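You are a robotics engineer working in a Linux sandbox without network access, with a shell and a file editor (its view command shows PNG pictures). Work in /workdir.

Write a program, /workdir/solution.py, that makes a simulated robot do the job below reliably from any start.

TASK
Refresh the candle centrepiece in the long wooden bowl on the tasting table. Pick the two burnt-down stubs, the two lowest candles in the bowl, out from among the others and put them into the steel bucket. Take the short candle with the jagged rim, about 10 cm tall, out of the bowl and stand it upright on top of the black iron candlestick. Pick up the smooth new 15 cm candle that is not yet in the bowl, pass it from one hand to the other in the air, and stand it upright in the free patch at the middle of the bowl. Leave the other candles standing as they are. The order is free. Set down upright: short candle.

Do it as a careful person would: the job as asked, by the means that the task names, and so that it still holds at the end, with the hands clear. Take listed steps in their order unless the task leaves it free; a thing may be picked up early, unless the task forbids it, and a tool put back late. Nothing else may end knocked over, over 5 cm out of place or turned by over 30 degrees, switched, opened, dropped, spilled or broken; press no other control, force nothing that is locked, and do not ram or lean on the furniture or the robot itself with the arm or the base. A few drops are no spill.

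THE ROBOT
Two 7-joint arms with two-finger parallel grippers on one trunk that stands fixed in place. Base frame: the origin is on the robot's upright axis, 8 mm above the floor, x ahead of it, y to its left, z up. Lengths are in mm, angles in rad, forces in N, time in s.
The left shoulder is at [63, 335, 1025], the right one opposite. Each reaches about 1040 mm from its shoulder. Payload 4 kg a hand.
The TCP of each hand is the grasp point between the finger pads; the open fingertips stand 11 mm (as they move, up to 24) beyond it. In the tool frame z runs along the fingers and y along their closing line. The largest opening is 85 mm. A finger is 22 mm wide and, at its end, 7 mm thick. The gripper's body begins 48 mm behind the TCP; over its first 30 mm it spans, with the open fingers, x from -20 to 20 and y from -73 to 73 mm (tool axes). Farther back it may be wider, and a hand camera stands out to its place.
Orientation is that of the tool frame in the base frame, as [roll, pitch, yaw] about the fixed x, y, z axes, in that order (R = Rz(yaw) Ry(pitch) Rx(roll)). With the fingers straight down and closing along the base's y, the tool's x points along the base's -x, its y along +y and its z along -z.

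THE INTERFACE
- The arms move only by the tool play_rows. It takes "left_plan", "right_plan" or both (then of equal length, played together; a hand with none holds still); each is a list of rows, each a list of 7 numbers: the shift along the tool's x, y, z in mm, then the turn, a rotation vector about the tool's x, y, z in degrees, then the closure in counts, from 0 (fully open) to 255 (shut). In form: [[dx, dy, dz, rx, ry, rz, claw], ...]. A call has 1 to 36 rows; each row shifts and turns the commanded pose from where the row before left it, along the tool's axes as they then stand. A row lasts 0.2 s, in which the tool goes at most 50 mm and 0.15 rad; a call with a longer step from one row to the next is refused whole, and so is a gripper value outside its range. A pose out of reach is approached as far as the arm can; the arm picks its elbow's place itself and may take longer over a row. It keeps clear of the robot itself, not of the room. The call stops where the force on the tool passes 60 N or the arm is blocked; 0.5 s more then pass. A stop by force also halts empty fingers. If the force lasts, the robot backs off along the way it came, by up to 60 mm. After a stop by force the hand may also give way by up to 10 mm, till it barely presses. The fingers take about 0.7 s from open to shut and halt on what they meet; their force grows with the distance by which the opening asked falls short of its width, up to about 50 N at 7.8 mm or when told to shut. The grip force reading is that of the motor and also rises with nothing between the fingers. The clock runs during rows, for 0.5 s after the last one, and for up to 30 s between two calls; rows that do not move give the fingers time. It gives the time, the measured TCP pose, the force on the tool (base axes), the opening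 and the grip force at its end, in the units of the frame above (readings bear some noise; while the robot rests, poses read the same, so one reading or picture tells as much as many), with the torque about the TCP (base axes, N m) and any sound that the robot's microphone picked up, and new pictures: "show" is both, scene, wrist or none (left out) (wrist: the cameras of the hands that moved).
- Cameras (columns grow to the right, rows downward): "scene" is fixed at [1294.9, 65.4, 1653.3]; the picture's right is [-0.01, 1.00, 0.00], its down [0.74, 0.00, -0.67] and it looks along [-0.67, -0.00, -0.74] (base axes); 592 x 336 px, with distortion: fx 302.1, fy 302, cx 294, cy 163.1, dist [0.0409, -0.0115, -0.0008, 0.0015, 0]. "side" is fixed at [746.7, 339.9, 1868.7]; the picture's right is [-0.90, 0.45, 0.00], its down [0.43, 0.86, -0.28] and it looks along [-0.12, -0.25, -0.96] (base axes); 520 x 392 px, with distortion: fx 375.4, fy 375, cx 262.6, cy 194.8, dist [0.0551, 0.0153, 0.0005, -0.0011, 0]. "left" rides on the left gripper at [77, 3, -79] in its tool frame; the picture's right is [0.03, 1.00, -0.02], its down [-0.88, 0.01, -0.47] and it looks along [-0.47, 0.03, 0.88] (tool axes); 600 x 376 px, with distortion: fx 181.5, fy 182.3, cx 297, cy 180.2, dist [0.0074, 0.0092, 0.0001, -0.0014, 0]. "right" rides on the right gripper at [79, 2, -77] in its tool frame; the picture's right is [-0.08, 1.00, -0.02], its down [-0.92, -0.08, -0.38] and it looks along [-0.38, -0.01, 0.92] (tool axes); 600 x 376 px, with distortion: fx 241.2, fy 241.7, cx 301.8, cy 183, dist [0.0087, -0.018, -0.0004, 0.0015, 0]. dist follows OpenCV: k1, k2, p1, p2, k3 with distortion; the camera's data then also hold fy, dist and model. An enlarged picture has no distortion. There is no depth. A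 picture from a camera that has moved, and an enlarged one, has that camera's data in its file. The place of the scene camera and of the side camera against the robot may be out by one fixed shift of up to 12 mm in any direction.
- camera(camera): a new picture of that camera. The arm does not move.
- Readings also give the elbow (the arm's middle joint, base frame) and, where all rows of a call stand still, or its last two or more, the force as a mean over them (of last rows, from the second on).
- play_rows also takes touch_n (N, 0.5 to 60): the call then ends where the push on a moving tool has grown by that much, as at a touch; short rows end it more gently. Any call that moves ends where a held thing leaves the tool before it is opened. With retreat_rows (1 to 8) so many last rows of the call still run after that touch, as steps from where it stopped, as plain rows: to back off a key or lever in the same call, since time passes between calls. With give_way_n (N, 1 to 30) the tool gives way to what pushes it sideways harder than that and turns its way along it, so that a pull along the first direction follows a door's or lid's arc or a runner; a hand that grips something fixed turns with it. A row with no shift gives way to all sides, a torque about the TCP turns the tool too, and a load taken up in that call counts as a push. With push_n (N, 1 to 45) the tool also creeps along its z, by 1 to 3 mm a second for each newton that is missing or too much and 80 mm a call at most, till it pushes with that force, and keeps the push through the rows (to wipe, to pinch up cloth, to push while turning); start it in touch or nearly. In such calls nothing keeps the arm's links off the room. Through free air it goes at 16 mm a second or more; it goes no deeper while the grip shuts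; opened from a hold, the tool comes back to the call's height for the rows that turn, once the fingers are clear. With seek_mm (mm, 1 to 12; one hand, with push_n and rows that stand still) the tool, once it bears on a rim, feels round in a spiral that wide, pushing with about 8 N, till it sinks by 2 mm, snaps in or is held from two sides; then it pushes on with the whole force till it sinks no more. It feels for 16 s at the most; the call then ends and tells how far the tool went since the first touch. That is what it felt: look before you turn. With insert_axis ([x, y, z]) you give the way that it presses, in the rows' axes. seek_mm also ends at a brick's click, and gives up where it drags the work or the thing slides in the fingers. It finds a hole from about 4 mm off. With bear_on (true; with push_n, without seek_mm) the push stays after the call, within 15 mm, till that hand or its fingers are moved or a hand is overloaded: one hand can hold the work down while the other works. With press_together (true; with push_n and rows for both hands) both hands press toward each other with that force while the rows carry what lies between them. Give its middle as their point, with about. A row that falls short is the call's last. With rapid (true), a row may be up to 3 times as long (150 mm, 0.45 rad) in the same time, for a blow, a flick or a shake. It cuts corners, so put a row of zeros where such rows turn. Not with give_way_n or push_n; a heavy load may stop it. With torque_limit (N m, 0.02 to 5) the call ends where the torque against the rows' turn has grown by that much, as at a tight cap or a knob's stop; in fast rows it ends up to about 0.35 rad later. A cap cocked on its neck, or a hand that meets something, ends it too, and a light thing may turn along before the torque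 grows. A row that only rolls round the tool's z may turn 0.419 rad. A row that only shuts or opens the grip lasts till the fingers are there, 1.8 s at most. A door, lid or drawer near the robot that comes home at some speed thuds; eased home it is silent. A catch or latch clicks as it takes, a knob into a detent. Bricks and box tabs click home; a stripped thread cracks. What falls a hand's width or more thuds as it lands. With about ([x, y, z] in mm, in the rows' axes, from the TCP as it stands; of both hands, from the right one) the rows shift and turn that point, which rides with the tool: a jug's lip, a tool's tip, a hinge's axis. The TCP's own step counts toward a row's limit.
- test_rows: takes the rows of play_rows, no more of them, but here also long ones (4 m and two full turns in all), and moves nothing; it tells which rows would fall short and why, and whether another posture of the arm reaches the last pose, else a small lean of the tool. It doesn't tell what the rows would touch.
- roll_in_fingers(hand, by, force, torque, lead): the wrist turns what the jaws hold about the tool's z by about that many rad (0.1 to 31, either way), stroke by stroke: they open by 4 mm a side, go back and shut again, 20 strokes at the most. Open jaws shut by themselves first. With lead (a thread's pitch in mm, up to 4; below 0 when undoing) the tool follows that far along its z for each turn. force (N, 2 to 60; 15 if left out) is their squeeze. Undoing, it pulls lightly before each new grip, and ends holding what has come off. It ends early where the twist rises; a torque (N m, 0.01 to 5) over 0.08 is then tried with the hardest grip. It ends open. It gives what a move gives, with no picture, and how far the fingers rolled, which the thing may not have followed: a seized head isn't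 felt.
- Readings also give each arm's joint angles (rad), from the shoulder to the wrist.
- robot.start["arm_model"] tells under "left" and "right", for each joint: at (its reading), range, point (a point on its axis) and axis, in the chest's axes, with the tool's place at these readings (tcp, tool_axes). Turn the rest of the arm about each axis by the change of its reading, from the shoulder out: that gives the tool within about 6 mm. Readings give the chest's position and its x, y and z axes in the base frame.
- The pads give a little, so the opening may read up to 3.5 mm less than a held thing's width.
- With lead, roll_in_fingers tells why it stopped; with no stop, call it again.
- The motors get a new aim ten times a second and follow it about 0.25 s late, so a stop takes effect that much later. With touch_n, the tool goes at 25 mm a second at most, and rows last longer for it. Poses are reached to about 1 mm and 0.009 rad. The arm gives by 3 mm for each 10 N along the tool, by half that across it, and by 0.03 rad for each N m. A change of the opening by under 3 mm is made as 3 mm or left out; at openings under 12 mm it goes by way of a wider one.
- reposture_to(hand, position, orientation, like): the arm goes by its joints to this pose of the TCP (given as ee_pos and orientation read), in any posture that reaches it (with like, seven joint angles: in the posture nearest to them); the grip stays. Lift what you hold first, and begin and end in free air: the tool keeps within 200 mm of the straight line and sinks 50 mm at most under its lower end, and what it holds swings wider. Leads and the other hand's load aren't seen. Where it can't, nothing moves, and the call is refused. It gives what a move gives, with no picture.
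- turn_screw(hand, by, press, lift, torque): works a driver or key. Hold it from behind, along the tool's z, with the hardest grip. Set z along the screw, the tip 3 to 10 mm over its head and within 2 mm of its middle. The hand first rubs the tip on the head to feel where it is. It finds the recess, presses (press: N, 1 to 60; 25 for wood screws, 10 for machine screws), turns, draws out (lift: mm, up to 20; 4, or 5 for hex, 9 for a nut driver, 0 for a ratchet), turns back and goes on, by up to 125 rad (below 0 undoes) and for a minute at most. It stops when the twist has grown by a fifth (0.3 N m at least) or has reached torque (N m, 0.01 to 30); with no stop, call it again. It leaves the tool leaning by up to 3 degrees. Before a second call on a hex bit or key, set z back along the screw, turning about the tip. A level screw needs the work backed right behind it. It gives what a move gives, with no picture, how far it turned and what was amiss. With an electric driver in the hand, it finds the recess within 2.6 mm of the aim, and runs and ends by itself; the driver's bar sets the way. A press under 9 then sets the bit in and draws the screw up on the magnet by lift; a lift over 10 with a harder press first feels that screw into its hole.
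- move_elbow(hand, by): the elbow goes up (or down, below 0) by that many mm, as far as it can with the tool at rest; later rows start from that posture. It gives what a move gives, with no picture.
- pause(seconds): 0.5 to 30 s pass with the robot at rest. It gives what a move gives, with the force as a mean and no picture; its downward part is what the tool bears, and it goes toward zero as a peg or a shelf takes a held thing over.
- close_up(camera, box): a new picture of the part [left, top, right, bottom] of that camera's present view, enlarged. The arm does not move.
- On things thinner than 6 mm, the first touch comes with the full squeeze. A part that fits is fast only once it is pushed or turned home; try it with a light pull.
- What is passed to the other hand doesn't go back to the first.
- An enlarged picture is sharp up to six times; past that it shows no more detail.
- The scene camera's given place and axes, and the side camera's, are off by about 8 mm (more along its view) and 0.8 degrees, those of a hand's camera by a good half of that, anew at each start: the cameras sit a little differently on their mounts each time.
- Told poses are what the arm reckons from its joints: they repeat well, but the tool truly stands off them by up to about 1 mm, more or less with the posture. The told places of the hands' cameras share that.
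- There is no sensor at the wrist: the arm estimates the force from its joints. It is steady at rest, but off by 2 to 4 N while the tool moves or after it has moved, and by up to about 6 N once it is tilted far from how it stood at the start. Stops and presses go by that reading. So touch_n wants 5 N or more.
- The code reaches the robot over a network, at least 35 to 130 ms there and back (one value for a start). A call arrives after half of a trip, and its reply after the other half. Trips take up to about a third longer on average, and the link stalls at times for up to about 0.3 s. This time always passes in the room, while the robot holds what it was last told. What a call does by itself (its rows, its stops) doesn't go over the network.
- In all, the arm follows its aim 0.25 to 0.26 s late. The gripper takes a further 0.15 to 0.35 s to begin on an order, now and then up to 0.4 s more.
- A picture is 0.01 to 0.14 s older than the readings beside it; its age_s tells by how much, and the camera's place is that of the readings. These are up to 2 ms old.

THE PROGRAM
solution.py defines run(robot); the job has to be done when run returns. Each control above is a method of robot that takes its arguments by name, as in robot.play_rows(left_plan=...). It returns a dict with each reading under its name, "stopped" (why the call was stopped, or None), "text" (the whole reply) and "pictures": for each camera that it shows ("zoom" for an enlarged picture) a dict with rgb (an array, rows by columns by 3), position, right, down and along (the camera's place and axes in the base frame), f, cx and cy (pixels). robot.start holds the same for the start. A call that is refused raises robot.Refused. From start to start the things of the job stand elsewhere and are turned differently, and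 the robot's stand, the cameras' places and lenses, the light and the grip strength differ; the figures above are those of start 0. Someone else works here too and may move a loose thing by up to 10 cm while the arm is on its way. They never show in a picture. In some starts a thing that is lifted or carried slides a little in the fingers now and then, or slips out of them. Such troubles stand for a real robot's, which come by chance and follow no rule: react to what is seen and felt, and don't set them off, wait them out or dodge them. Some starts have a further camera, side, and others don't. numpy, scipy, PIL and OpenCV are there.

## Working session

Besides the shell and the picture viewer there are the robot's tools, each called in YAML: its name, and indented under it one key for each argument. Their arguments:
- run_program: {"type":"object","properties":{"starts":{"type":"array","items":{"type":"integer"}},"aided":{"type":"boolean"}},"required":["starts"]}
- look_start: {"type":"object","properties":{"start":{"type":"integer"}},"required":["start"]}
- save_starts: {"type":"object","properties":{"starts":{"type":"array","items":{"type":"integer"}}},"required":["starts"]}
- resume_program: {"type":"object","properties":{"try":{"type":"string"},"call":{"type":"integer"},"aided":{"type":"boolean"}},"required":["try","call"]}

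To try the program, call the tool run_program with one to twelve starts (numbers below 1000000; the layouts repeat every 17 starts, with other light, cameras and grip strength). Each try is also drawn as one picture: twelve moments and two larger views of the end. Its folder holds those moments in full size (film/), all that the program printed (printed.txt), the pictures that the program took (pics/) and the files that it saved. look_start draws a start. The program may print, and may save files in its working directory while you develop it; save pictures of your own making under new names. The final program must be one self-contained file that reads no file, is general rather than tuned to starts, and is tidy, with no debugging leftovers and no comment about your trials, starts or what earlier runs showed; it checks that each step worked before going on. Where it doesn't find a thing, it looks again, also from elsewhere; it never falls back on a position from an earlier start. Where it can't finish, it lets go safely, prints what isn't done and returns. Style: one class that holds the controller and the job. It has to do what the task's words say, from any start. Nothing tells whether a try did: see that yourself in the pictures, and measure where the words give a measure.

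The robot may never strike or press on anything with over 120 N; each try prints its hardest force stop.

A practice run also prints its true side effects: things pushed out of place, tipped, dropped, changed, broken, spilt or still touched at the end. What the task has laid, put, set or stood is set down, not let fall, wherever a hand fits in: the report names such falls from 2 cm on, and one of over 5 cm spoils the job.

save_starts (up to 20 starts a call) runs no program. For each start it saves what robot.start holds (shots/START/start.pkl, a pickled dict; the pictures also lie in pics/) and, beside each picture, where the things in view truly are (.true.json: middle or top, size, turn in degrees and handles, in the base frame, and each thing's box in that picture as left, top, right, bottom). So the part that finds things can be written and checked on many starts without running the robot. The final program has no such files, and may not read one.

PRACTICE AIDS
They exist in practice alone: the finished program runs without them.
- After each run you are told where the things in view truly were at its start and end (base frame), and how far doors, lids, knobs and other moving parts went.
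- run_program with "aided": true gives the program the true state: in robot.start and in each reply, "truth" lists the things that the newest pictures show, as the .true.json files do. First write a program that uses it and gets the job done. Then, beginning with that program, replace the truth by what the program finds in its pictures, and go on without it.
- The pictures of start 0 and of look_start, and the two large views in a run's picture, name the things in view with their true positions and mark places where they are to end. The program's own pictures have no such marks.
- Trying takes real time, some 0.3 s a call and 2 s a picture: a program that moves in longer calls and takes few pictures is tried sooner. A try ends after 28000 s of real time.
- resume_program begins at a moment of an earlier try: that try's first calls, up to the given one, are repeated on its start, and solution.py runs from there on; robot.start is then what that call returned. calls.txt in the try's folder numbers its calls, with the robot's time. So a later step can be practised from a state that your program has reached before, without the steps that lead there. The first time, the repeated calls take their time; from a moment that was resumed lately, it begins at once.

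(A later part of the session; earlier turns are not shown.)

run_program:
  starts: [8,9,16,21,22,23,24,27]
  aided: true

```text
start 8: the program ran to its end; ended at 432 s after 239 calls; force stops 0; side effects: none; picture: runs/013_start8/film.png
truly, at the start (base frame, mm): candle stub middle [893.0, 334.0, 833.0], turned -159.0 degrees; steel spittoon middle [588.0, 568.0, 834.0], turned 176.0 degrees; candle stub middle [1004.0, 282.0, 829.0], turned -124.0 degrees; short ragged candle middle [937.0, 427.0, 855.0], turned 138.0 degrees; iron candlestick middle [604.0, 326.0, 860.0], turned -172.0 degrees; new pillar candle middle [617.0, 67.0, 833.0], turned 164.0 degrees; dough bowl's middle top [966.0, 46.0, 803.0], turned -176.0 degrees
truly, at the end (base frame, mm): candle stub middle [574.0, 562.0, 792.0], turned -157.0 degrees; steel spittoon middle [588.0, 567.0, 834.0], turned 176.0 degrees; candle stub middle [569.0, 559.0, 848.0], turned -79.0 degrees; short ragged candle middle [601.0, 327.0, 1013.0], turned 140.0 degrees; iron candlestick middle [604.0, 326.0, 860.0], turned -172.0 degrees; new pillar candle middle [923.0, 62.0, 878.0], turned -129.0 degrees; dough bowl's middle top [966.0, 46.0, 803.0], turned -176.0 degrees

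start 9: the program ran to its end; ended at 436 s after 241 calls; force stops 0; side effects: none; picture: runs/013_start9/film.png
truly, at the start (base frame, mm): candle stub middle [912.0, -302.0, 836.0], turned 108.0 degrees; steel spittoon middle [650.0, 11.0, 837.0], turned -169.0 degrees; candle stub middle [1002.0, -351.0, 832.0], turned -140.0 degrees; short ragged candle middle [965.0, -219.0, 858.0], turned 144.0 degrees; iron candlestick middle [631.0, -268.0, 862.0], turned -179.0 degrees; new pillar candle middle [589.0, -525.0, 836.0], turned 172.0 degrees; dough bowl's middle top [926.0, -596.0, 806.0], turned 175.0 degrees
truly, at the end (base frame, mm): candle stub middle [649.0, 10.0, 795.0], turned 135.0 degrees; steel spittoon middle [649.0, 12.0, 837.0], turned -170.0 degrees; candle stub middle [647.0, 13.0, 848.0], turned -75.0 degrees; short ragged candle middle [630.0, -268.0, 1016.0], turned 163.0 degrees; iron candlestick middle [631.0, -268.0, 862.0], turned -179.0 degrees; new pillar candle middle [918.0, -585.0, 881.0], turned 94.0 degrees; dough bowl's middle top [926.0, -596.0, 806.0], turned 175.0 degrees

start 16: the program ran to its end; ended at 440 s after 252 calls; force stops 0; side effects: none; picture: runs/013_start16/film.png
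truly, at the start (base frame, mm): candle stub middle [924.0, -175.0, 837.0], turned -162.0 degrees; steel spittoon middle [659.0, 112.0, 838.0], turned -179.0 degrees; candle stub middle [1003.0, -228.0, 833.0], turned -111.0 degrees; short ragged candle middle [982.0, -88.0, 859.0], turned 123.0 degrees; iron candlestick middle [614.0, -150.0, 863.0], turned -178.0 degrees; new pillar candle middle [604.0, -409.0, 837.0], turned -177.0 degrees; dough bowl's middle top [944.0, -473.0, 807.0], turned 177.0 degrees
truly, at the end (base frame, mm): candle stub middle [664.0, 116.0, 796.0], turned -128.0 degrees; steel spittoon middle [658.0, 112.0, 838.0], turned -179.0 degrees; candle stub middle [659.0, 114.0, 849.0], turned -61.0 degrees; short ragged candle middle [616.0, -147.0, 1017.0], turned 110.0 degrees; iron candlestick middle [614.0, -150.0, 863.0], turned -178.0 degrees; new pillar candle middle [936.0, -462.0, 882.0], turned 109.0 degrees; dough bowl's middle top [944.0, -473.0, 807.0], turned 177.0 degrees

start 21: the program ran to its end; ended at 469 s after 252 calls; force stops 0; side effects: none; picture: runs/013_start21/film.png
truly, at the start (base frame, mm): candle stub middle [887.0, 19.0, 841.0], turned 151.0 degrees; steel spittoon middle [637.0, 283.0, 842.0], turned 160.0 degrees; candle stub middle [982.0, -57.0, 837.0], turned 133.0 degrees; short ragged candle middle [939.0, 90.0, 863.0], turned 117.0 degrees; iron candlestick middle [591.0, 37.0, 867.0], turned 168.0 degrees; new pillar candle middle [592.0, -230.0, 841.0], turned 161.0 degrees; dough bowl's middle top [923.0, -286.0, 811.0], turned 178.0 degrees
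truly, at the end (base frame, mm): candle stub middle [621.0, 287.0, 800.0], turned 133.0 degrees; steel spittoon middle [635.0, 283.0, 842.0], turned 160.0 degrees; candle stub middle [613.0, 293.0, 852.0], turned 139.0 degrees; short ragged candle middle [594.0, 40.0, 1021.0], turned 121.0 degrees; iron candlestick middle [591.0, 37.0, 867.0], turned 168.0 degrees; new pillar candle middle [918.0, -275.0, 886.0], turned 91.0 degrees; dough bowl's middle top [923.0, -286.0, 811.0], turned 178.0 degrees

start 22: the program ran to its end; ended at 481 s after 261 calls; force stops 0; side effects: none; picture: runs/013_start22/film.png
truly, at the start (base frame, mm): candle stub middle [909.0, 120.0, 834.0], turned 164.0 degrees; steel spittoon middle [615.0, 384.0, 835.0], turned 171.0 degrees; candle stub middle [1007.0, 55.0, 830.0], turned 175.0 degrees; short ragged candle middle [973.0, 191.0, 856.0], turned 144.0 degrees; iron candlestick middle [617.0, 113.0, 860.0], turned 180.0 degrees; new pillar candle middle [614.0, -140.0, 833.0], turned 174.0 degrees; dough bowl's middle top [950.0, -190.0, 803.0], turned 179.0 degrees
truly, at the end (base frame, mm): candle stub middle [611.0, 386.0, 792.0], turned 134.0 degrees; steel spittoon middle [615.0, 384.0, 835.0], turned 172.0 degrees; candle stub middle [591.0, 388.0, 845.0], turned -128.0 degrees; short ragged candle middle [616.0, 115.0, 1014.0], turned 128.0 degrees; iron candlestick middle [617.0, 113.0, 860.0], turned 180.0 degrees; new pillar candle middle [941.0, -181.0, 879.0], turned 104.0 degrees; dough bowl's middle top [950.0, -190.0, 803.0], turned 179.0 degrees

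start 23: the program ran to its end; ended at 460 s after 246 calls; force stops 0; side effects: none; picture: runs/013_start23/film.png
truly, at the start (base frame, mm): candle stub middle [874.0, -74.0, 838.0], turned 97.0 degrees; steel spittoon middle [596.0, 210.0, 839.0], turned 175.0 degrees; candle stub middle [976.0, -134.0, 834.0], turned -169.0 degrees; short ragged candle middle [936.0, 13.0, 861.0], turned 175.0 degrees; iron candlestick middle [578.0, -43.0, 864.0], turned -174.0 degrees; new pillar candle middle [558.0, -297.0, 838.0], turned 161.0 degrees; dough bowl's middle top [898.0, -374.0, 808.0], turned 175.0 degrees
truly, at the end (base frame, mm): candle stub middle [584.0, 212.0, 797.0], turned 106.0 degrees; steel spittoon middle [596.0, 210.0, 839.0], turned 175.0 degrees; candle stub middle [572.0, 221.0, 849.0], turned -158.0 degrees; short ragged candle middle [576.0, -42.0, 1018.0], turned 175.0 degrees; iron candlestick middle [578.0, -43.0, 864.0], turned -174.0 degrees; new pillar candle middle [889.0, -362.0, 883.0], turned 88.0 degrees; dough bowl's middle top [898.0, -374.0, 808.0], turned 175.0 degrees

start 24: the program ran to its end; ended at 449 s after 244 calls; force stops 0; side effects: none; picture: runs/013_start24/film.png
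truly, at the start (base frame, mm): candle stub middle [884.0, 51.0, 845.0], turned -163.0 degrees; steel spittoon middle [602.0, 316.0, 846.0], turned 163.0 degrees; candle stub middle [990.0, 17.0, 841.0], turned 132.0 degrees; short ragged candle middle [928.0, 144.0, 867.0], turned 152.0 degrees; iron candlestick middle [587.0, 76.0, 871.0], turned -161.0 degrees; new pillar candle middle [599.0, -192.0, 844.0], turned 166.0 degrees; dough bowl's middle top [930.0, -236.0, 814.0], turned 180.0 degrees
truly, at the end (base frame, mm): candle stub middle [587.0, 315.0, 803.0], turned -150.0 degrees; steel spittoon middle [602.0, 316.0, 846.0], turned 163.0 degrees; candle stub middle [578.0, 314.0, 856.0], turned 152.0 degrees; short ragged candle middle [586.0, 77.0, 1025.0], turned 157.0 degrees; iron candlestick middle [587.0, 76.0, 871.0], turned -161.0 degrees; new pillar candle middle [921.0, -227.0, 890.0], turned 97.0 degrees; dough bowl's middle top [930.0, -236.0, 814.0], turned 180.0 degrees

start 27: the program ran to its end; ended at 450 s after 245 calls; force stops 0; side effects: none; picture: runs/013_start27/film.png
truly, at the start (base frame, mm): candle stub middle [888.0, -111.0, 835.0], turned -156.0 degrees; steel spittoon middle [627.0, 206.0, 836.0], turned -178.0 degrees; candle stub middle [978.0, -183.0, 831.0], turned 69.0 degrees; short ragged candle middle [957.0, -34.0, 857.0], turned 146.0 degrees; iron candlestick middle [591.0, -83.0, 861.0], turned -173.0 degrees; new pillar candle middle [574.0, -331.0, 835.0], turned 169.0 degrees; dough bowl's middle top [914.0, -414.0, 805.0], turned 175.0 degrees
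truly, at the end (base frame, mm): candle stub middle [614.0, 208.0, 794.0], turned -175.0 degrees; steel spittoon middle [626.0, 206.0, 836.0], turned -178.0 degrees; candle stub middle [605.0, 209.0, 846.0], turned 96.0 degrees; short ragged candle middle [589.0, -82.0, 1015.0], turned 150.0 degrees; iron candlestick middle [591.0, -83.0, 861.0], turned -173.0 degrees; new pillar candle middle [906.0, -404.0, 880.0], turned 96.0 degrees; dough bowl's middle top [914.0, -414.0, 805.0], turned 175.0 degrees
```

```bash
cd /workdir && cat > an.py <<'EOF'
import sys,re,pickle,numpy as np
for d in sys.argv[1:]:
    L=open(d+'/log.txt').read().splitlines(); out=[]
    for i,l in enumerate(L):
        l2=re.sub(r'\s+',' ',re.sub(r' q \[[^]]*\] \d+','',l)).replace(', ',',')
        if l.startswith(('SIGHT','SEEK','THING')):
            m=re.search(r'err \[([^]]*)\]',l); e=np.array(m.group(1).split(),float) if m else np.zeros(3)
            if 'NOT SEEN' in l or 'FAILED' in l or np.abs(e).max()>5.5 or (l.startswith('SEEK') and int(l.split()[2])>2): out.append(l2)
        elif l.startswith(('PRINT','FAIL','END')) or 'Error' in l: out.append(l2)
        elif l.startswith('LOAD'): out.append(l2.replace('array',''))
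        elif 'SOUND' in l and 'thud' not in l or ('STOP' in l and ' T STOP' not in l) or 'blocked' in l: out.append(l2[:220])
    print('==',d,'hooks',sum(l.startswith('HOOK') for l in L),'plans',[' '.join(l.split()[k] for k in (1,-9,-7,-3)).replace('left','L').replace('right','R') for l in L if l.startswith('PLAN')][2:],'touch stops',sum(' T STOP' in l for l in L),'things',sum(l.startswith('THING') for l in L))
    for l in out: print('  ',l[:230])
EOF
python3 an.py runs/013_*; grep -h SOUND runs/013_start9/log.txt | cut -c1-300
```

```text
== runs/013_start16 hooks 1 plans ['stub 21.7 R 58.0', 'stub -4.5 R 30.0', 'stub 23.5 R 58.0', 'new 79.1 L 46.0', 'jagged 43.0 R 24.0'] touch stops 2 things 11
   LOAD 57 [123.3 2.8] [123.2 2.1] err [([-0.5,-0.9,-6.3])]
   LOAD 59 [72.4 2.9] [72.4 2.9] err [([-0. ,-1.1,-6. ])]
   SEEK 70 6 jagged candle [ 616.7 -147.9 1036.9] err [ 0.7 -0.9 1.9] tilt 0
   END
== runs/013_start21 hooks 1 plans ['stub 23.1 L 46.0', 'stub -14.4 L 26.0', 'stub 12.1 L 38.0', 'new 100.3 L 46.0', 'jagged 42.0 R 24.0'] touch stops 3 things 11
   LOAD 57 [128.5 2.4] [130.3 2.7] err [([-0.2,1. ,-2.3])]
   LOAD 59 [76.6 4.2] [76.6 4.2] err [([ 0.9,0.5,-1.5])]
   SEEK 70 3 jagged candle [ 595.9 39. 1038.5] err [ 1.9 -1. -0.5] tilt 0
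   END
== runs/013_start22 hooks 2 plans ['stub 31.8 L 54.0', 'stub -3.2 L 30.0', 'stub -4.2 L 34.0', 'stub 20.1 L 38.0', 'new 94.9 L 46.0', 'jagged 40.1 L 27.0'] touch stops 3 things 12
   LOAD 61 [126.7 2.1] [125.9 1.8] err [([-0. ,-1. ,-4.9])]
   LOAD 63 [75. 4.2] [75.9 5.1] err [([ 0.3,-0.9,-3.8])]
   END
== runs/013_start23 hooks 1 plans ['stub 21.8 L 50.0', 'stub -7.2 R 26.0', 'stub 16.7 L 46.0', 'new 89.8 L 46.0', 'jagged 41.3 R 24.0'] touch stops 2 things 12
   LOAD 57 [123.6 1.9] [121.9 2.1] err [([-0.1,0.1,-6.8])]
   LOAD 59 [73.6 2.8] [74.2 2.4] err [([-0.7,0.3,-7.1])]
   END
== runs/013_start24 hooks 1 plans ['stub 18.7 L 58.0', 'stub -3.1 L 30.0', 'stub 13.6 L 46.0', 'new 100.9 L 46.0', 'jagged 40.5 R 24.0'] touch stops 3 things 12
   LOAD 57 [126.6 2.1] [124.4 2.2] err [([ 0.7,0.9,-2.2])]
   LOAD 59 [75.5 2.9] [74.7 2.9] err [([ 0.5,1.6,-3.8])]
   END
== runs/013_start27 hooks 1 plans ['stub 25.3 L 42.0', 'stub -15.7 R 30.0', 'stub 27.6 L 42.0', 'new 84.1 L 46.0', 'jagged 39.4 R 24.0'] touch stops 3 things 12
   LOAD 57 [126.1 3.4] [125.3 3.8] err [([-0.1,-0.7,-5. ])]
   LOAD 59 [74.6 2.8] [74.6 2.8] err [([ 0. ,0.7,-4.3])]
   END
== runs/013_start8 hooks 1 plans ['stub 22.1 L 58.0', 'stub -7.0 L 34.0', 'stub 18.2 L 38.0', 'new 118.4 R 46.0', 'jagged 36.8 L 27.0'] touch stops 2 things 12
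   LOAD 57 [126.4 2.2] [125. 2.3] err [([-0.5,-0.4,-3.8])]
   LOAD 59 [74.5 2.8] [73.8 2.9] err [([-0.2,0.2,-3.2])]
   END
== runs/013_start9 hooks 1 plans ['stub 17.4 R 58.0', 'stub -4.5 R 38.0', 'stub 19.1 R 50.0', 'new 36.4 L 22.0', 'jagged 39.5 R 27.0'] touch stops 2 things 12
   LOAD 57 [124.6 3. ] [124.6 3. ] err [([-0.8,1. ,-0.3])]
   LOAD 59 [75. 2.5] [75. 2.5] err [([ 0.9,0.8,-0.8])]
   END
```

```bash
cd /workdir && wc -l src/*.py && cat mk.sh && cat src/a_head.py src/b_vision.py
```

```text
   85 src/a_head.py
   69 src/aided.py
  195 src/b_vision.py
  227 src/c_motion.py
  176 src/d_seeing.py
   58 src/dev.py
  282 src/e_job.py
 1092 total
cd /workdir; cat src/a_head.py src/b_vision.py src/c_motion.py src/d_seeing.py src/e_job.py > solution.py
if [ "$1" = final ]; then cat src/f_end.py >> solution.py; else cat src/dev.py >> solution.py; echo "SURVEY_ONLY = ${1:-0}" >> solution.py; fi
python3 -c "import solution" && wc -l solution.py
"""Refresh the candle centrepiece on the tasting table.

Lengths are in mm and in the base frame. Tool angles are in degrees: yaw is where the fingers
point seen from above, pitch is how far they point below the level.
"""
import itertools

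import cv2
import numpy as np
from scipy import ndimage, optimize, signal
from scipy.spatial.transform import Rotation

HANDS = ("left", "right")
SIDE = {"left": 1.0, "right": -1.0}
OTHER = {"left": "right", "right": "left"}
UP = np.array([0.0, 0.0, 1.0])

WIDE = 85.0                    # largest opening of the fingers
STRETCH = 10.0                 # the arm stays this far short of being straight
ARM_MASSES = (1.98, 2.0, 1.04)  # kg, the arm's weight shared out to elbow, wrist and TCP
SHOULDER_MOMENT = 3580.0       # kg mm that the shoulder holds up
WAX_MASS = 0.0052              # kg for each mm of a heavy candle's height
KNUCKLE_DEPTH = 38.0           # the TCP goes this deep into the bucket: the knuckles would jam below

# Rough sizes: height, radius, and how far the mark (wick, rim or plate) lies below the top.
SIZES = {"bucket": (152, 79, 0), "candlestick": (203, 45, 0), "new candle": (150, 37, 5),
         "stub": (56, 38, 15), "jagged candle": (104, 39, 34), "tall candle": (170, 50, 10)}
# Places to look from, measured from the thing that is looked for.
VIEWPOINTS = ((-150, 130), (-150, -110), (-50, 170), (-240, 20), (-50, -150), (-60, 20), (-230, 190), (-230, -170))
ATTEMPTS = 6


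def aim(yaw, pitch, roll=0.0):
    """Tool axes with the hand camera on top, then rolled about the fingers."""
    a, b = np.radians([yaw, pitch])
    z = np.array([np.cos(b) * np.cos(a), np.cos(b) * np.sin(a), -np.sin(b)])
    x = np.array([np.sin(b) * np.cos(a), np.sin(b) * np.sin(a), np.cos(b)])
    y = np.array([np.sin(a), -np.cos(a), 0.0])
    c, s = np.cos(np.radians(roll)), np.sin(np.radians(roll))
    return np.column_stack([c * x + s * y, c * y - s * x, z])


def at(xy, z):
    return np.array([xy[0], xy[1], z], float)


def norm(v):
    return np.linalg.norm(v, axis=-1)


def turn_between(a, b):
    """Rotation vector, in the axes a, that turns them into the axes b."""
    return Rotation.from_matrix(a.T @ b).as_rotvec()


def make_thing(name, mark, foot):
    """An upright cylinder that stands at the height foot and has its mark at that point."""
    _, radius, sunk = SIZES[name]
    return {"name": name, "xy": mark[:2], "radius": radius, "foot": foot, "top": mark[2] + sunk, "mark": mark[2]}


def mark_of(thing):
    return at(thing["xy"], thing["mark"])


def stand_at(thing, foot):
    lift = foot[2] - thing["foot"]
    thing.update(xy=foot[:2], foot=foot[2], top=thing["top"] + lift, mark=thing["mark"] + lift)


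def hand_spheres(opening):
    """The gripper, its camera and the wrist as spheres (x, y, z, radius) in the tool frame."""
    half, shut = opening / 2, 1 - opening / WIDE
    out = 13 * np.sin(shut * np.pi / 2)
    front, rear = np.array([half + 25, out - 47]), np.array([62 - 6 * shut ** 2, 24 * shut - 95])
    finger = [(7, half + 3.5, out + z, 4) for z in (7, -3)]
    finger += [(5, half + 6.5, out + z, 6) for z in (-10, -22, -34)]
    finger += [(7, *(front + k * (rear - front)), 7) for k in np.linspace(0, 1, 5)]
    finger += [(8, 18, -62, 12), (4, 24, -88, 20)]
    parts = [(sx * x, sy * y, z, r) for x, y, z, r in finger for sx in (-1, 1) for sy in (-1, 1)]
    parts += [(0, 0, z, 39) for z in np.linspace(-120, -310, 9)]
    parts += [(82, 0, -102, 23), (-41, 0, -102, 17), (-41, 0, -120, 17)]
    parts += [(58, y, -158, 21) for y in (-28, 0, 28)]
    return np.array(parts, float)

def view_of(picture):
    """A picture without distortion, with its camera's origin and projection matrix."""
    rgb = picture["rgb"].astype(np.float32)
    lens = np.array([[picture["f"], 0, picture["cx"]], [0, picture.get("fy", picture["f"]), picture["cy"]], [0, 0, 1]])
    if "dist" in picture:
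        maps = cv2.initUndistortRectifyMap(lens, np.array(picture["dist"]), None, lens, rgb.shape[1::-1], cv2.CV_32FC1)
        rgb = cv2.remap(rgb, *maps, cv2.INTER_LINEAR, borderMode=cv2.BORDER_REPLICATE)
    axes = np.array([picture["right"], picture["down"], picture["along"]])
    return {"rgb": rgb, "origin": np.array(picture["position"]), "matrix": lens @ axes, "f": picture["f"]}


def turned_view(view, turn):
    """The view of a hand's camera, turned about the TCP by a rotation vector in the tool's axes."""
    p, axes = view["pose"]
    rotation = Rotation.from_rotvec(axes @ turn).as_matrix()
    return {**view, "origin": p + rotation @ (view["origin"] - p), "matrix": view["matrix"] @ rotation.T}


def pixels_per_mm(view, point):
    return view["f"] / max((point - view["origin"]) @ view["matrix"][2], 30.0)


def project(view, points):
    q = (points - view["origin"]) @ view["matrix"].T
    return q[..., :2] / np.maximum(q[..., 2:], 1.0)


def ray(view, pixel):
    direction = np.linalg.solve(view["matrix"], [*pixel, 1.0])
    return direction / norm(direction)


def on_level(view, direction, z):
    return view["origin"] + direction * (z - view["origin"][2]) / min(direction[2], -1e-3)


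def sample(view, image, points):
    """The image's values at a grid of points in space, and which of these the picture holds."""
    uv = project(view, points).astype(np.float32)
    inside = np.all((uv > 0) & (uv < np.array(image.shape[1::-1]) - 1), axis=-1)
    return cv2.remap(image, uv, None, cv2.INTER_LINEAR, borderMode=cv2.BORDER_REPLICATE), inside


def level_grid(centre, reach, step):
    """Points on the level of centre, indexed by x and y."""
    x, y = np.meshgrid(*(np.arange(-r, r + step / 2, step) for r in np.broadcast_to(reach, 2)), indexing="ij")
    return centre + np.stack([x, y, 0 * x], axis=-1)


def rays_of(sightings):
    """Origins and directions."""
    return np.array([[view["origin"], ray(view, pixel)] for view, pixel, _ in sightings]).reshape(-1, 2, 3)


def misses(rays, point):
    return np.cross(point - rays[:, 0], rays[:, 1])


def meeting_point(rays):
    across = np.eye(3) - rays[:, 1, :, None] * rays[:, 1, None, :]
    return np.linalg.lstsq(across.sum(axis=0), np.einsum("nij,nj->i", across, rays[:, 0]), rcond=None)[0]


def triangulate(sightings, tolerance, plausible):
    """The points on which sightings from different places agree, the best attested first, each
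    with its sightings."""
    rays, clear = rays_of(sightings), np.array([sighting[2] for sighting in sightings])
    places = np.array([np.argmax(norm(rays[:, 0] - origin) < 20) for origin in rays[:, 0]])
    pairs = [list(pair) for pair in itertools.combinations(range(len(rays)), 2) if np.ptp(places[list(pair)])]
    points = [meeting_point(rays[pair]) for pair in pairs if np.dot(*rays[pair, 1]) < 0.98]
    gaps = [norm(misses(rays, point)) for point in points if plausible(point)]
    votes = np.array([np.where(gap < tolerance, clear * (1 - 0.5 * gap / tolerance), 0) for gap in gaps])
    found = []
    while len(votes):
        by_place = np.stack([votes[:, places == place].max(axis=1) for place in set(places)], axis=1)
        score = by_place.sum(axis=1) - by_place.max(axis=1)
        if score.max() < 0.35:
            break
        members = np.flatnonzero(votes[score.argmax()])
        point = meeting_point(rays[members])
        votes[:, members] = 0
        if all(norm(point[:2] - other[:2]) > 60 for other, _ in found):
            found.append((point, [sightings[k] for k in members]))
    return found


def find_wicks(view, near):
    """Small dark spots with plain wax all round, at about the distance of the point near, as
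    sightings: (view, pixel, clearness)."""
    scale = pixels_per_mm(view, near)
    rgb = cv2.GaussianBlur(view["rgb"], (0, 0), max(0.5, 0.3 * scale)) + 1
    grey = rgb.mean(axis=2)
    size = 2 * int(4 * scale + 1.5) + 1
    dark = 1 - grey / cv2.morphologyEx(grey, cv2.MORPH_CLOSE, cv2.getStructuringElement(cv2.MORPH_ELLIPSE, (size, size)))
    labels, _ = ndimage.label(dark > 0.3, np.ones((3, 3)))
    turn = np.linspace(0, 2 * np.pi, 32, endpoint=False)
    rings = scale * np.array([8, 11, 14])[:, None, None] * np.stack([np.cos(turn), np.sin(turn)], axis=-1)
    bright, found = np.percentile(grey, 99), []
    for label, box in enumerate(ndimage.find_objects(labels), 1):
        spot = np.where(labels[box] == label, dark[box], 0)
        spot[spot < 0.6 * spot.max()] = 0
        if spot.max() > 0.4 and np.ptp(np.argwhere(spot), axis=0).max() < 25 * scale and spot.sum() > 0.7 * scale ** 2:
            centre = np.add(ndimage.center_of_mass(spot), [box[0].start, box[1].start])[::-1]
            around = cv2.remap(rgb, (centre + rings).astype(np.float32), None, cv2.INTER_LINEAR).reshape(-1, 3) + 1
            low, high = np.percentile(around.mean(axis=1), [6, 94])
            red, _, blue = np.median(around, axis=0)
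            clear = np.log(low / grey[box][spot > 0].min() * low / high)
            if clear > 0.4 and low > 0.42 * bright and 0.28 < blue / red < 0.85:
                found.append((view, centre, clear))
    return found


def find_circle(view, centre, reach, radii, step, rim=False, allow=None):
    """The best level circle about the point centre, as a sighting whose clearness is the share of
    it that shows: as an edge or, for a rim, as a bright line. allow tells where its middle may be."""
    grid = level_grid(centre, np.add(reach, max(radii) + 3 * step), step)
    rgb, inside = sample(view, np.log(cv2.GaussianBlur(view["rgb"], (0, 0), 0.8) + 20), grid)
    if rim:
        xx, xy, yy = (ndimage.gaussian_filter(rgb[..., 2], 1.2, order) for order in ((2, 0), (1, 1), (0, 2)))
        across = 12 * (yy - xx - 2j * xy)
    else:
        x, y = (ndimage.gaussian_filter(rgb, (1, 1, 0), order) for order in ((1, 0, 0), (0, 1, 0)))
        across = 64 * ((x + 1j * y) ** 2).sum(axis=2)
    across = across * inside / (np.abs(across) + 0.15)
    offsets = level_grid(np.zeros(3), step * np.ceil(max(radii) / step + 3), step) @ [1, 1j, 0]
    allowed = np.all(np.abs(grid - centre)[..., :2] <= reach, axis=-1) & (allow(grid) if allow else True)
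    best = (view, np.zeros(2), 0.0)
    for radius in radii:
        ring = np.exp(-0.5 * ((np.abs(offsets) - radius) / (0.8 * step)) ** 2)
        share = signal.fftconvolve(across, ring * np.exp(-2j * np.angle(offsets)) / ring.sum(), "same").real * allowed
        k = np.unravel_index(share.argmax(), share.shape)
        if share[k] > best[2]:
            best = (view, project(view, grid[k]), share[k])
    return best


def pale_parts(view):
    """1 where the picture shows wax or sand, 0 on wood, cloth and iron."""
    blue = cv2.medianBlur(view["rgb"][..., 2].astype(np.uint8), 5)
    return cv2.threshold(blue, 0, 1, cv2.THRESH_OTSU)[1].astype(np.float32)


def best_level(views, images, grid, levels):
    """The height of the level on which the details of images taken side by side fall together."""
    scores = []
    for z in levels:
        details = []
        for view, image in zip(views, images):
            flat, inside = sample(view, image, grid + z * UP)
            fine, coarse = (cv2.GaussianBlur(flat, (0, 0), sigmaX=blur, sigmaY=1.5) for blur in (1, 2.5))
            details.append(inside * np.tanh(40 * (fine - coarse)))
        scores.append((np.sum(details, axis=0) ** 2).sum() - np.square(details).sum())
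    return levels[np.argmax(scores)]


def outline_of_sand(views, grid):
    """Middle, axes (across and along) and half sizes of the largest area that is pale in the views."""
    samples = [sample(view, pale_parts(view), grid) for view in views]
    pale, seen = sum(value * inside for value, inside in samples), sum(inside for _, inside in samples)
    labels, _ = ndimage.label(ndimage.binary_closing(pale > 0.7 * seen + 0.1, iterations=4))
    points = grid[labels == 1 + np.bincount(labels.ravel(), minlength=2)[1:].argmax()][:, :2]
    if len(points) < 1000:
        raise RuntimeError("the bowl is not to be seen")
    ys = np.unique(points[:, 1])
    ys = ys[len(ys) // 6:len(ys) - len(ys) // 6]
    near_edge = np.array([(points[points[:, 1] == y, 0].min(), y) for y in ys])  # tall candles hide the far one
    dx, dy = np.median(near_edge[-(len(ys) // 2):] - near_edge[:len(ys) // 2], axis=0)
    axes = np.array([[dy, dx], [-dx, dy]]) / np.hypot(dx, dy)
    across, along = (points @ axes).T
    near = np.percentile(near_edge @ axes[:, 0], 30)
    far = np.percentile([across[points[:, 1] == y].max() for y in ys], 35)
    ends = np.percentile(along[across < (near + far) / 2], [0.2, 99.8])
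    low, high = np.array([near, ends[0]]), np.array([far, ends[1]])
    return {"xy": axes @ (low + high) / 2, "axes": axes, "half": (high - low) / 2}


def mount_error(view, p, axes):
    """The shift of a hand's camera, in the tool's axes, that puts the light edges of the open
    finger pads where its picture shows them."""
    grey = np.log(cv2.GaussianBlur(view["rgb"][..., 2], (0, 0), 1.0) + 10)
    inner, outer, rear = WIDE / 2 + 2, WIDE / 2 + 7, -26.0
    edges = [(inner, z, 1, 0) for z in np.linspace(rear + 1, 10, 14)]
    edges += [(outer, z, -1, 0) for z in np.linspace(rear + 1, 0, 8)]
    edges += [(y, rear, 0, 1.5) for y in np.linspace(inner + 1, outer - 1, 8)]
    spots = np.array([[(11, side * (y + k * dy), z + k * dz) for y, z, dy, dz in edges for side in (-1, 1)]
                      for k in (0.6, -0.6)])
    shift = np.zeros(3)
    for reach, count in ((18, 45), (1, 11)):
        shifts = shift + np.array(list(itertools.product(np.linspace(-reach, reach, count), repeat=3)))
        light, dark = (sample(view, grey, p + (side - shifts[:, None]).reshape(count ** 2, -1, 3) @ axes.T)[0]
                       for side in spots)
        shift = shifts[np.tanh(2 * (light - dark)).reshape(len(shifts), -1).mean(axis=1).argmax()]
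    return shift
```

```bash
cd /workdir && cat src/c_motion.py
```

```text
class Centrepiece:
    """Controller and job. A step that fails raises RuntimeError and is tried again after a fresh look."""

    def __init__(self, robot):
        self.robot = robot
        self.state = dict(robot.start)
        self.asked = {hand: WIDE for hand in HANDS}
        self.held = {hand: None for hand in HANDS}
        self.parked = set()
        self.things, self.stubs = [], []
        self.table = self.ceiling = self.bowl = None
        self.bucket = self.stick = self.new = self.jagged = self.taker = None
        self.shoulder, self.links, self.cameras = {}, {}, {}
        for hand in HANDS:
            model = robot.start["arm_model"][hand]
            joints = np.array(model["point"] + [model["tcp"]]) + robot.start["chest position"]
            self.shoulder[hand] = at(joints[0], joints[1][2])
            self.links[hand] = norm(np.diff(joints[1::2], axis=0))
            view, (p, axes) = view_of(robot.start["pictures"][hand]), self.pose(hand)
            self.cameras[hand] = {**view, "origin": (view["origin"] - p) @ axes, "matrix": view["matrix"] @ axes,
                                  "shift": np.zeros(3), "turn": np.zeros(3)}

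    # ---- arm geometry ----

    def pose(self, hand):
        axes = Rotation.from_euler("xyz", self.state[f"{hand}_orientation"]).as_matrix()
        return np.array(self.state[f"{hand}_ee_pos"]), axes

    def bearing(self, hand, xy):
        dx, dy = xy[:2] - self.shoulder[hand][:2]
        return np.degrees(np.arctan2(dy, dx))

    def nearer_hand(self, xy):
        return min(HANDS, key=lambda hand: norm(xy[:2] - self.shoulder[hand][:2]))

    def wrist(self, hand, p, axes):
        """The wrist as seen from the shoulder, for one pose or for many."""
        return p - self.links[hand][2] * axes[..., 2] - self.shoulder[hand]

    def slack(self, hand, p, axes):
        """How much farther the arm could reach."""
        return self.links[hand][:2].sum() - STRETCH - norm(self.wrist(hand, p, axes))

    def drawn_in(self, hand, p, axes):
        """The point itself or the nearest one at its height where the arm reaches and bears its load."""
        wrist = self.wrist(hand, p, axes)
        reach, out = self.links[hand][:2].sum() - STRETCH, norm(wrist[..., :2])
        excess = out - np.sqrt(np.maximum(reach ** 2 - wrist[..., 2] ** 2, 1.0))
        if self.held[hand]:
            masses = np.add(ARM_MASSES, [0, 0, self.held[hand]["mass"]])
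            levers = [norm(v[..., :2]) for v in (self.elbow(hand, wrist), wrist, p - self.shoulder[hand])]
            excess = np.maximum(excess, (masses @ levers - SHOULDER_MOMENT) / (masses @ [0.6, 1, 1]))
        return p - (np.maximum(excess, 0) / out)[..., None] * wrist * [1, 1, 0]

    def elbow(self, hand, wrist):
        """The raised elbow as seen from the shoulder."""
        upper, fore, _ = self.links[hand]
        span = norm(wrist)[..., None]
        along = wrist / span
        across = UP - along * along[..., 2:]
        ahead = np.minimum((upper ** 2 - fore ** 2 + span ** 2) / (2 * span), upper)
        return ahead * along + np.sqrt(upper ** 2 - ahead ** 2) * across / norm(across)[..., None]

    def posture(self, hand, p, axes):
        """Joint angles for a pose, with the elbow up and the wrist unwound."""
        wrist = self.wrist(hand, p, axes)
        elbow = self.elbow(hand, wrist)
        yaw = np.arctan2(wrist[1], wrist[0])
        ahead = np.array([np.cos(yaw), np.sin(yaw), 0])
        upper, fore = (np.arctan2(v @ ahead, v[2]) for v in (elbow, wrist - elbow))
        rest = aim(np.degrees(yaw), np.degrees(fore) - 90).T @ axes
        twist = np.arctan(rest[1, 2] / (rest[0, 2] or 1e-9))
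        rest = Rotation.from_rotvec(-twist * UP).as_matrix() @ rest
        bend, roll = np.arctan2(rest[0, 2], rest[2, 2]), np.arctan2(rest[1, 0], rest[1, 1])
        side = SIDE[hand]
        return [float(q) for q in (-side * yaw, upper, 0, fore - upper, side * twist, -bend, side * roll)]

    def off_sand(self, xy):
        """How far outside the bowl's sand a place lies; below zero, inside."""
        return (np.abs((xy[..., :2] - self.bowl["xy"]) @ self.bowl["axes"]) - self.bowl["half"]).max(axis=-1)

    def ground(self, xy):
        """Height of what lies below: the table, the bowl with its rim, or the chair backs."""
        sand = self.bowl["sand"]
        rim = np.interp(self.off_sand(xy), [-15, 30, 80, 130], [sand, sand + 40, sand + 40, self.table])
        chairs = np.interp(xy[..., 0], [350, 430], [self.table + 215, self.table])
        return np.maximum(rim, chairs)

    def clearance(self, hand, p, axes, opening, skip=None):
        """Free room round the hand and the arm, for each of many poses."""
        parts = hand_spheres(opening)
        wrist = self.wrist(hand, p, axes)
        elbow = self.elbow(hand, wrist)
        arm = [wrist + k * (elbow - wrist) for k in np.linspace(0, 1, 9)] + [k * elbow for k in (0.6, 0.8)]
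        centres = np.concatenate([p[:, None] + parts[:, :3] @ axes.transpose(0, 2, 1),
                                  self.shoulder[hand] + np.stack(arm, axis=1)], axis=1)
        radii = np.r_[parts[:, 3], np.linspace(48, 62, len(arm))]
        gap = centres[..., 2] - self.ground(centres[..., :2]) + 6
        for thing in self.things:
            if thing is not skip:
                beside = norm(centres[..., :2] - thing["xy"]) - thing["radius"]
                above = centres[..., 2] - thing["top"]
                outside = np.hypot(np.maximum(beside, 0), np.maximum(above, 0))
                gap = np.minimum(gap, outside + np.minimum(np.maximum(beside, above), 0))
        return (gap - radii).min(axis=1)

    # ---- moving ----

    def call(self, control, **arguments):
        reply = getattr(self.robot, control)(**arguments)
        self.state.update(reply)
        return reply

    def claw(self, hand):
        return int(round(255 * (1 - self.asked[hand] / WIDE)))

    def rows(self, hand, p, axes, step):
        """Rows along a straight line that start and end gently and stay in reach."""
        p0, axes0 = self.pose(hand)
        turn = turn_between(axes0, axes)
        count = int(np.ceil(max(norm(p - p0) / step, norm(turn) / 0.11, 1)))
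        pace = np.r_[0.2, 0.6, np.ones(count - 1), 0.6, 0.3, 0.1] if step > 8 else np.ones(count)
        rows, here, facing = [], p0, axes0
        for share in np.r_[np.cumsum(pace) / pace.sum(), 1.0]:
            turned = axes0 @ Rotation.from_rotvec(share * turn).as_matrix()
            there = p0 + share * (p - p0)
            if norm(turn) > 0.1 and share < 0.999:
                there = self.drawn_in(hand, there, turned)
            row = np.r_[facing.T @ (there - here), np.degrees(turn_between(facing, turned))]
            rows.append(row.tolist() + [self.claw(hand)])
            here, facing = there, turned
        return rows

    def move(self, hand, p, axes=None, step=36.0, touch=None):
        """Move in a straight line. Tells whether a touch of that many newtons ended the move."""
        axes = self.pose(hand)[1] if axes is None else axes
        rows = self.rows(hand, p, axes, step)
        options = {"touch_n": touch} if touch else {}
        self.parked.discard(hand)
        for first in range(0, len(rows), 36):
            stopped = self.call("play_rows", **{f"{hand}_plan": rows[first:first + 36]}, **options)["stopped"]
            self.check_holds()
            if stopped and touch:
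                return True
            if stopped:
                raise RuntimeError(f"the {hand} arm was {stopped}")
        if norm(self.pose(hand)[0] - p) > 12:
            raise RuntimeError(f"the {hand} arm fell short of its aim")
        return False

    def swing(self, hand, p, axes):
        """Go through free air by the joints, into a fresh posture."""
        self.parked.discard(hand)
        stopped = self.call("reposture_to", hand=hand, position=p.tolist(), like=self.posture(hand, p, axes),
                            orientation=Rotation.from_matrix(axes).as_euler("xyz").tolist())["stopped"]
        self.check_holds()
        if stopped:
            raise RuntimeError(f"the {hand} arm was {stopped}")

    def cruise(self, hand):
        """Height of the TCP at which the hand and its load pass over everything."""
        load = self.held[hand]
        return self.ceiling + 50 + (max(load["hang"], 50) if load else 50)

    def rise(self, hand):
        p, axes = self.pose(hand)
        if self.ceiling and p[2] < self.cruise(hand) - 15:
            self.move(hand, self.drawn_in(hand, at(p, self.cruise(hand)), axes), axes, step=28)

    def travel(self, hand, p, axes):
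        """Rise, then go across to the point, or to above it if it lies low."""
        self.rise(hand)
        over = self.drawn_in(hand, at(p, max(p[2], self.cruise(hand))), axes)
        here, facing = self.pose(hand)
        whole = np.r_[facing.T @ (over - here), np.degrees(turn_between(facing, axes))].tolist()
        verdict = self.robot.test_rows(**{f"{hand}_plan": [whole + [self.claw(hand)]]})
        if "joint" in verdict.get(f"{hand} hand would fall short", "").replace("joint 4", ""):
            self.swing(hand, over, axes)
        else:
            self.move(hand, over, axes)

    def park(self, hand):
        """Take the arm out to its own side, high over the table."""
        if hand not in self.parked:
            self.rise(hand)
            p, axes = np.array([500, 640 * SIDE[hand], self.shoulder[hand][2] + 275]), aim(35 * SIDE[hand], 50)
            try:
                self.swing(hand, p, axes)
            except self.robot.Refused:
                self.move(hand, p, axes)
            self.parked.add(hand)

    def fingers(self, hand, opening):
        """Ask for an opening and give the one that results."""
        self.asked[hand] = min(opening, WIDE)
        self.call("play_rows", **{f"{hand}_plan": [[0.0] * 6 + [self.claw(hand)]] * 3})
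        return self.state[f"{hand}_opening"]

    def grip(self, hand, thing, foot):
        """Shut the fingers on an upright candle whose foot is at that point."""
        width = self.fingers(hand, 0.0)
        if not 55 < width < WIDE - 1.5:
            self.fingers(hand, WIDE)
            raise RuntimeError(f"the {hand} hand missed the {thing['name']}")
        p, axes = self.pose(hand)
        self.held[hand] = {"thing": thing, "width": width, "mass": WAX_MASS * (thing["top"] - thing["foot"]),
                           "pitch": np.degrees(np.arcsin(-axes[2, 2])), "hang": p[2] - foot[2],
                           "lead": (foot - p) @ np.cross(UP, axes[:, 1])}

    def carried(self, hand, axes):
        """The way from the TCP to the foot of the held candle, while that is upright."""
        load = self.held[hand]
        return load["lead"] * np.cross(UP, axes[:, 1]) - load["hang"] * UP

    def release(self, hand, opening=WIDE):
        self.held[hand] = None
        self.fingers(hand, opening)

    def check_holds(self):
        """Notice a candle that has left the fingers; it is then looked for below them."""
        for hand, load in self.held.items():
            if load and self.state[f"{hand}_opening"] < load["width"] - 15:
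                self.held[hand] = None
                p, _ = self.pose(hand)
                stand_at(load["thing"], at(p, self.bowl["sand"] if self.off_sand(p) < 40 else self.table))
                raise RuntimeError(f"the {load['thing']['name']} slipped out of the {hand} hand")
```

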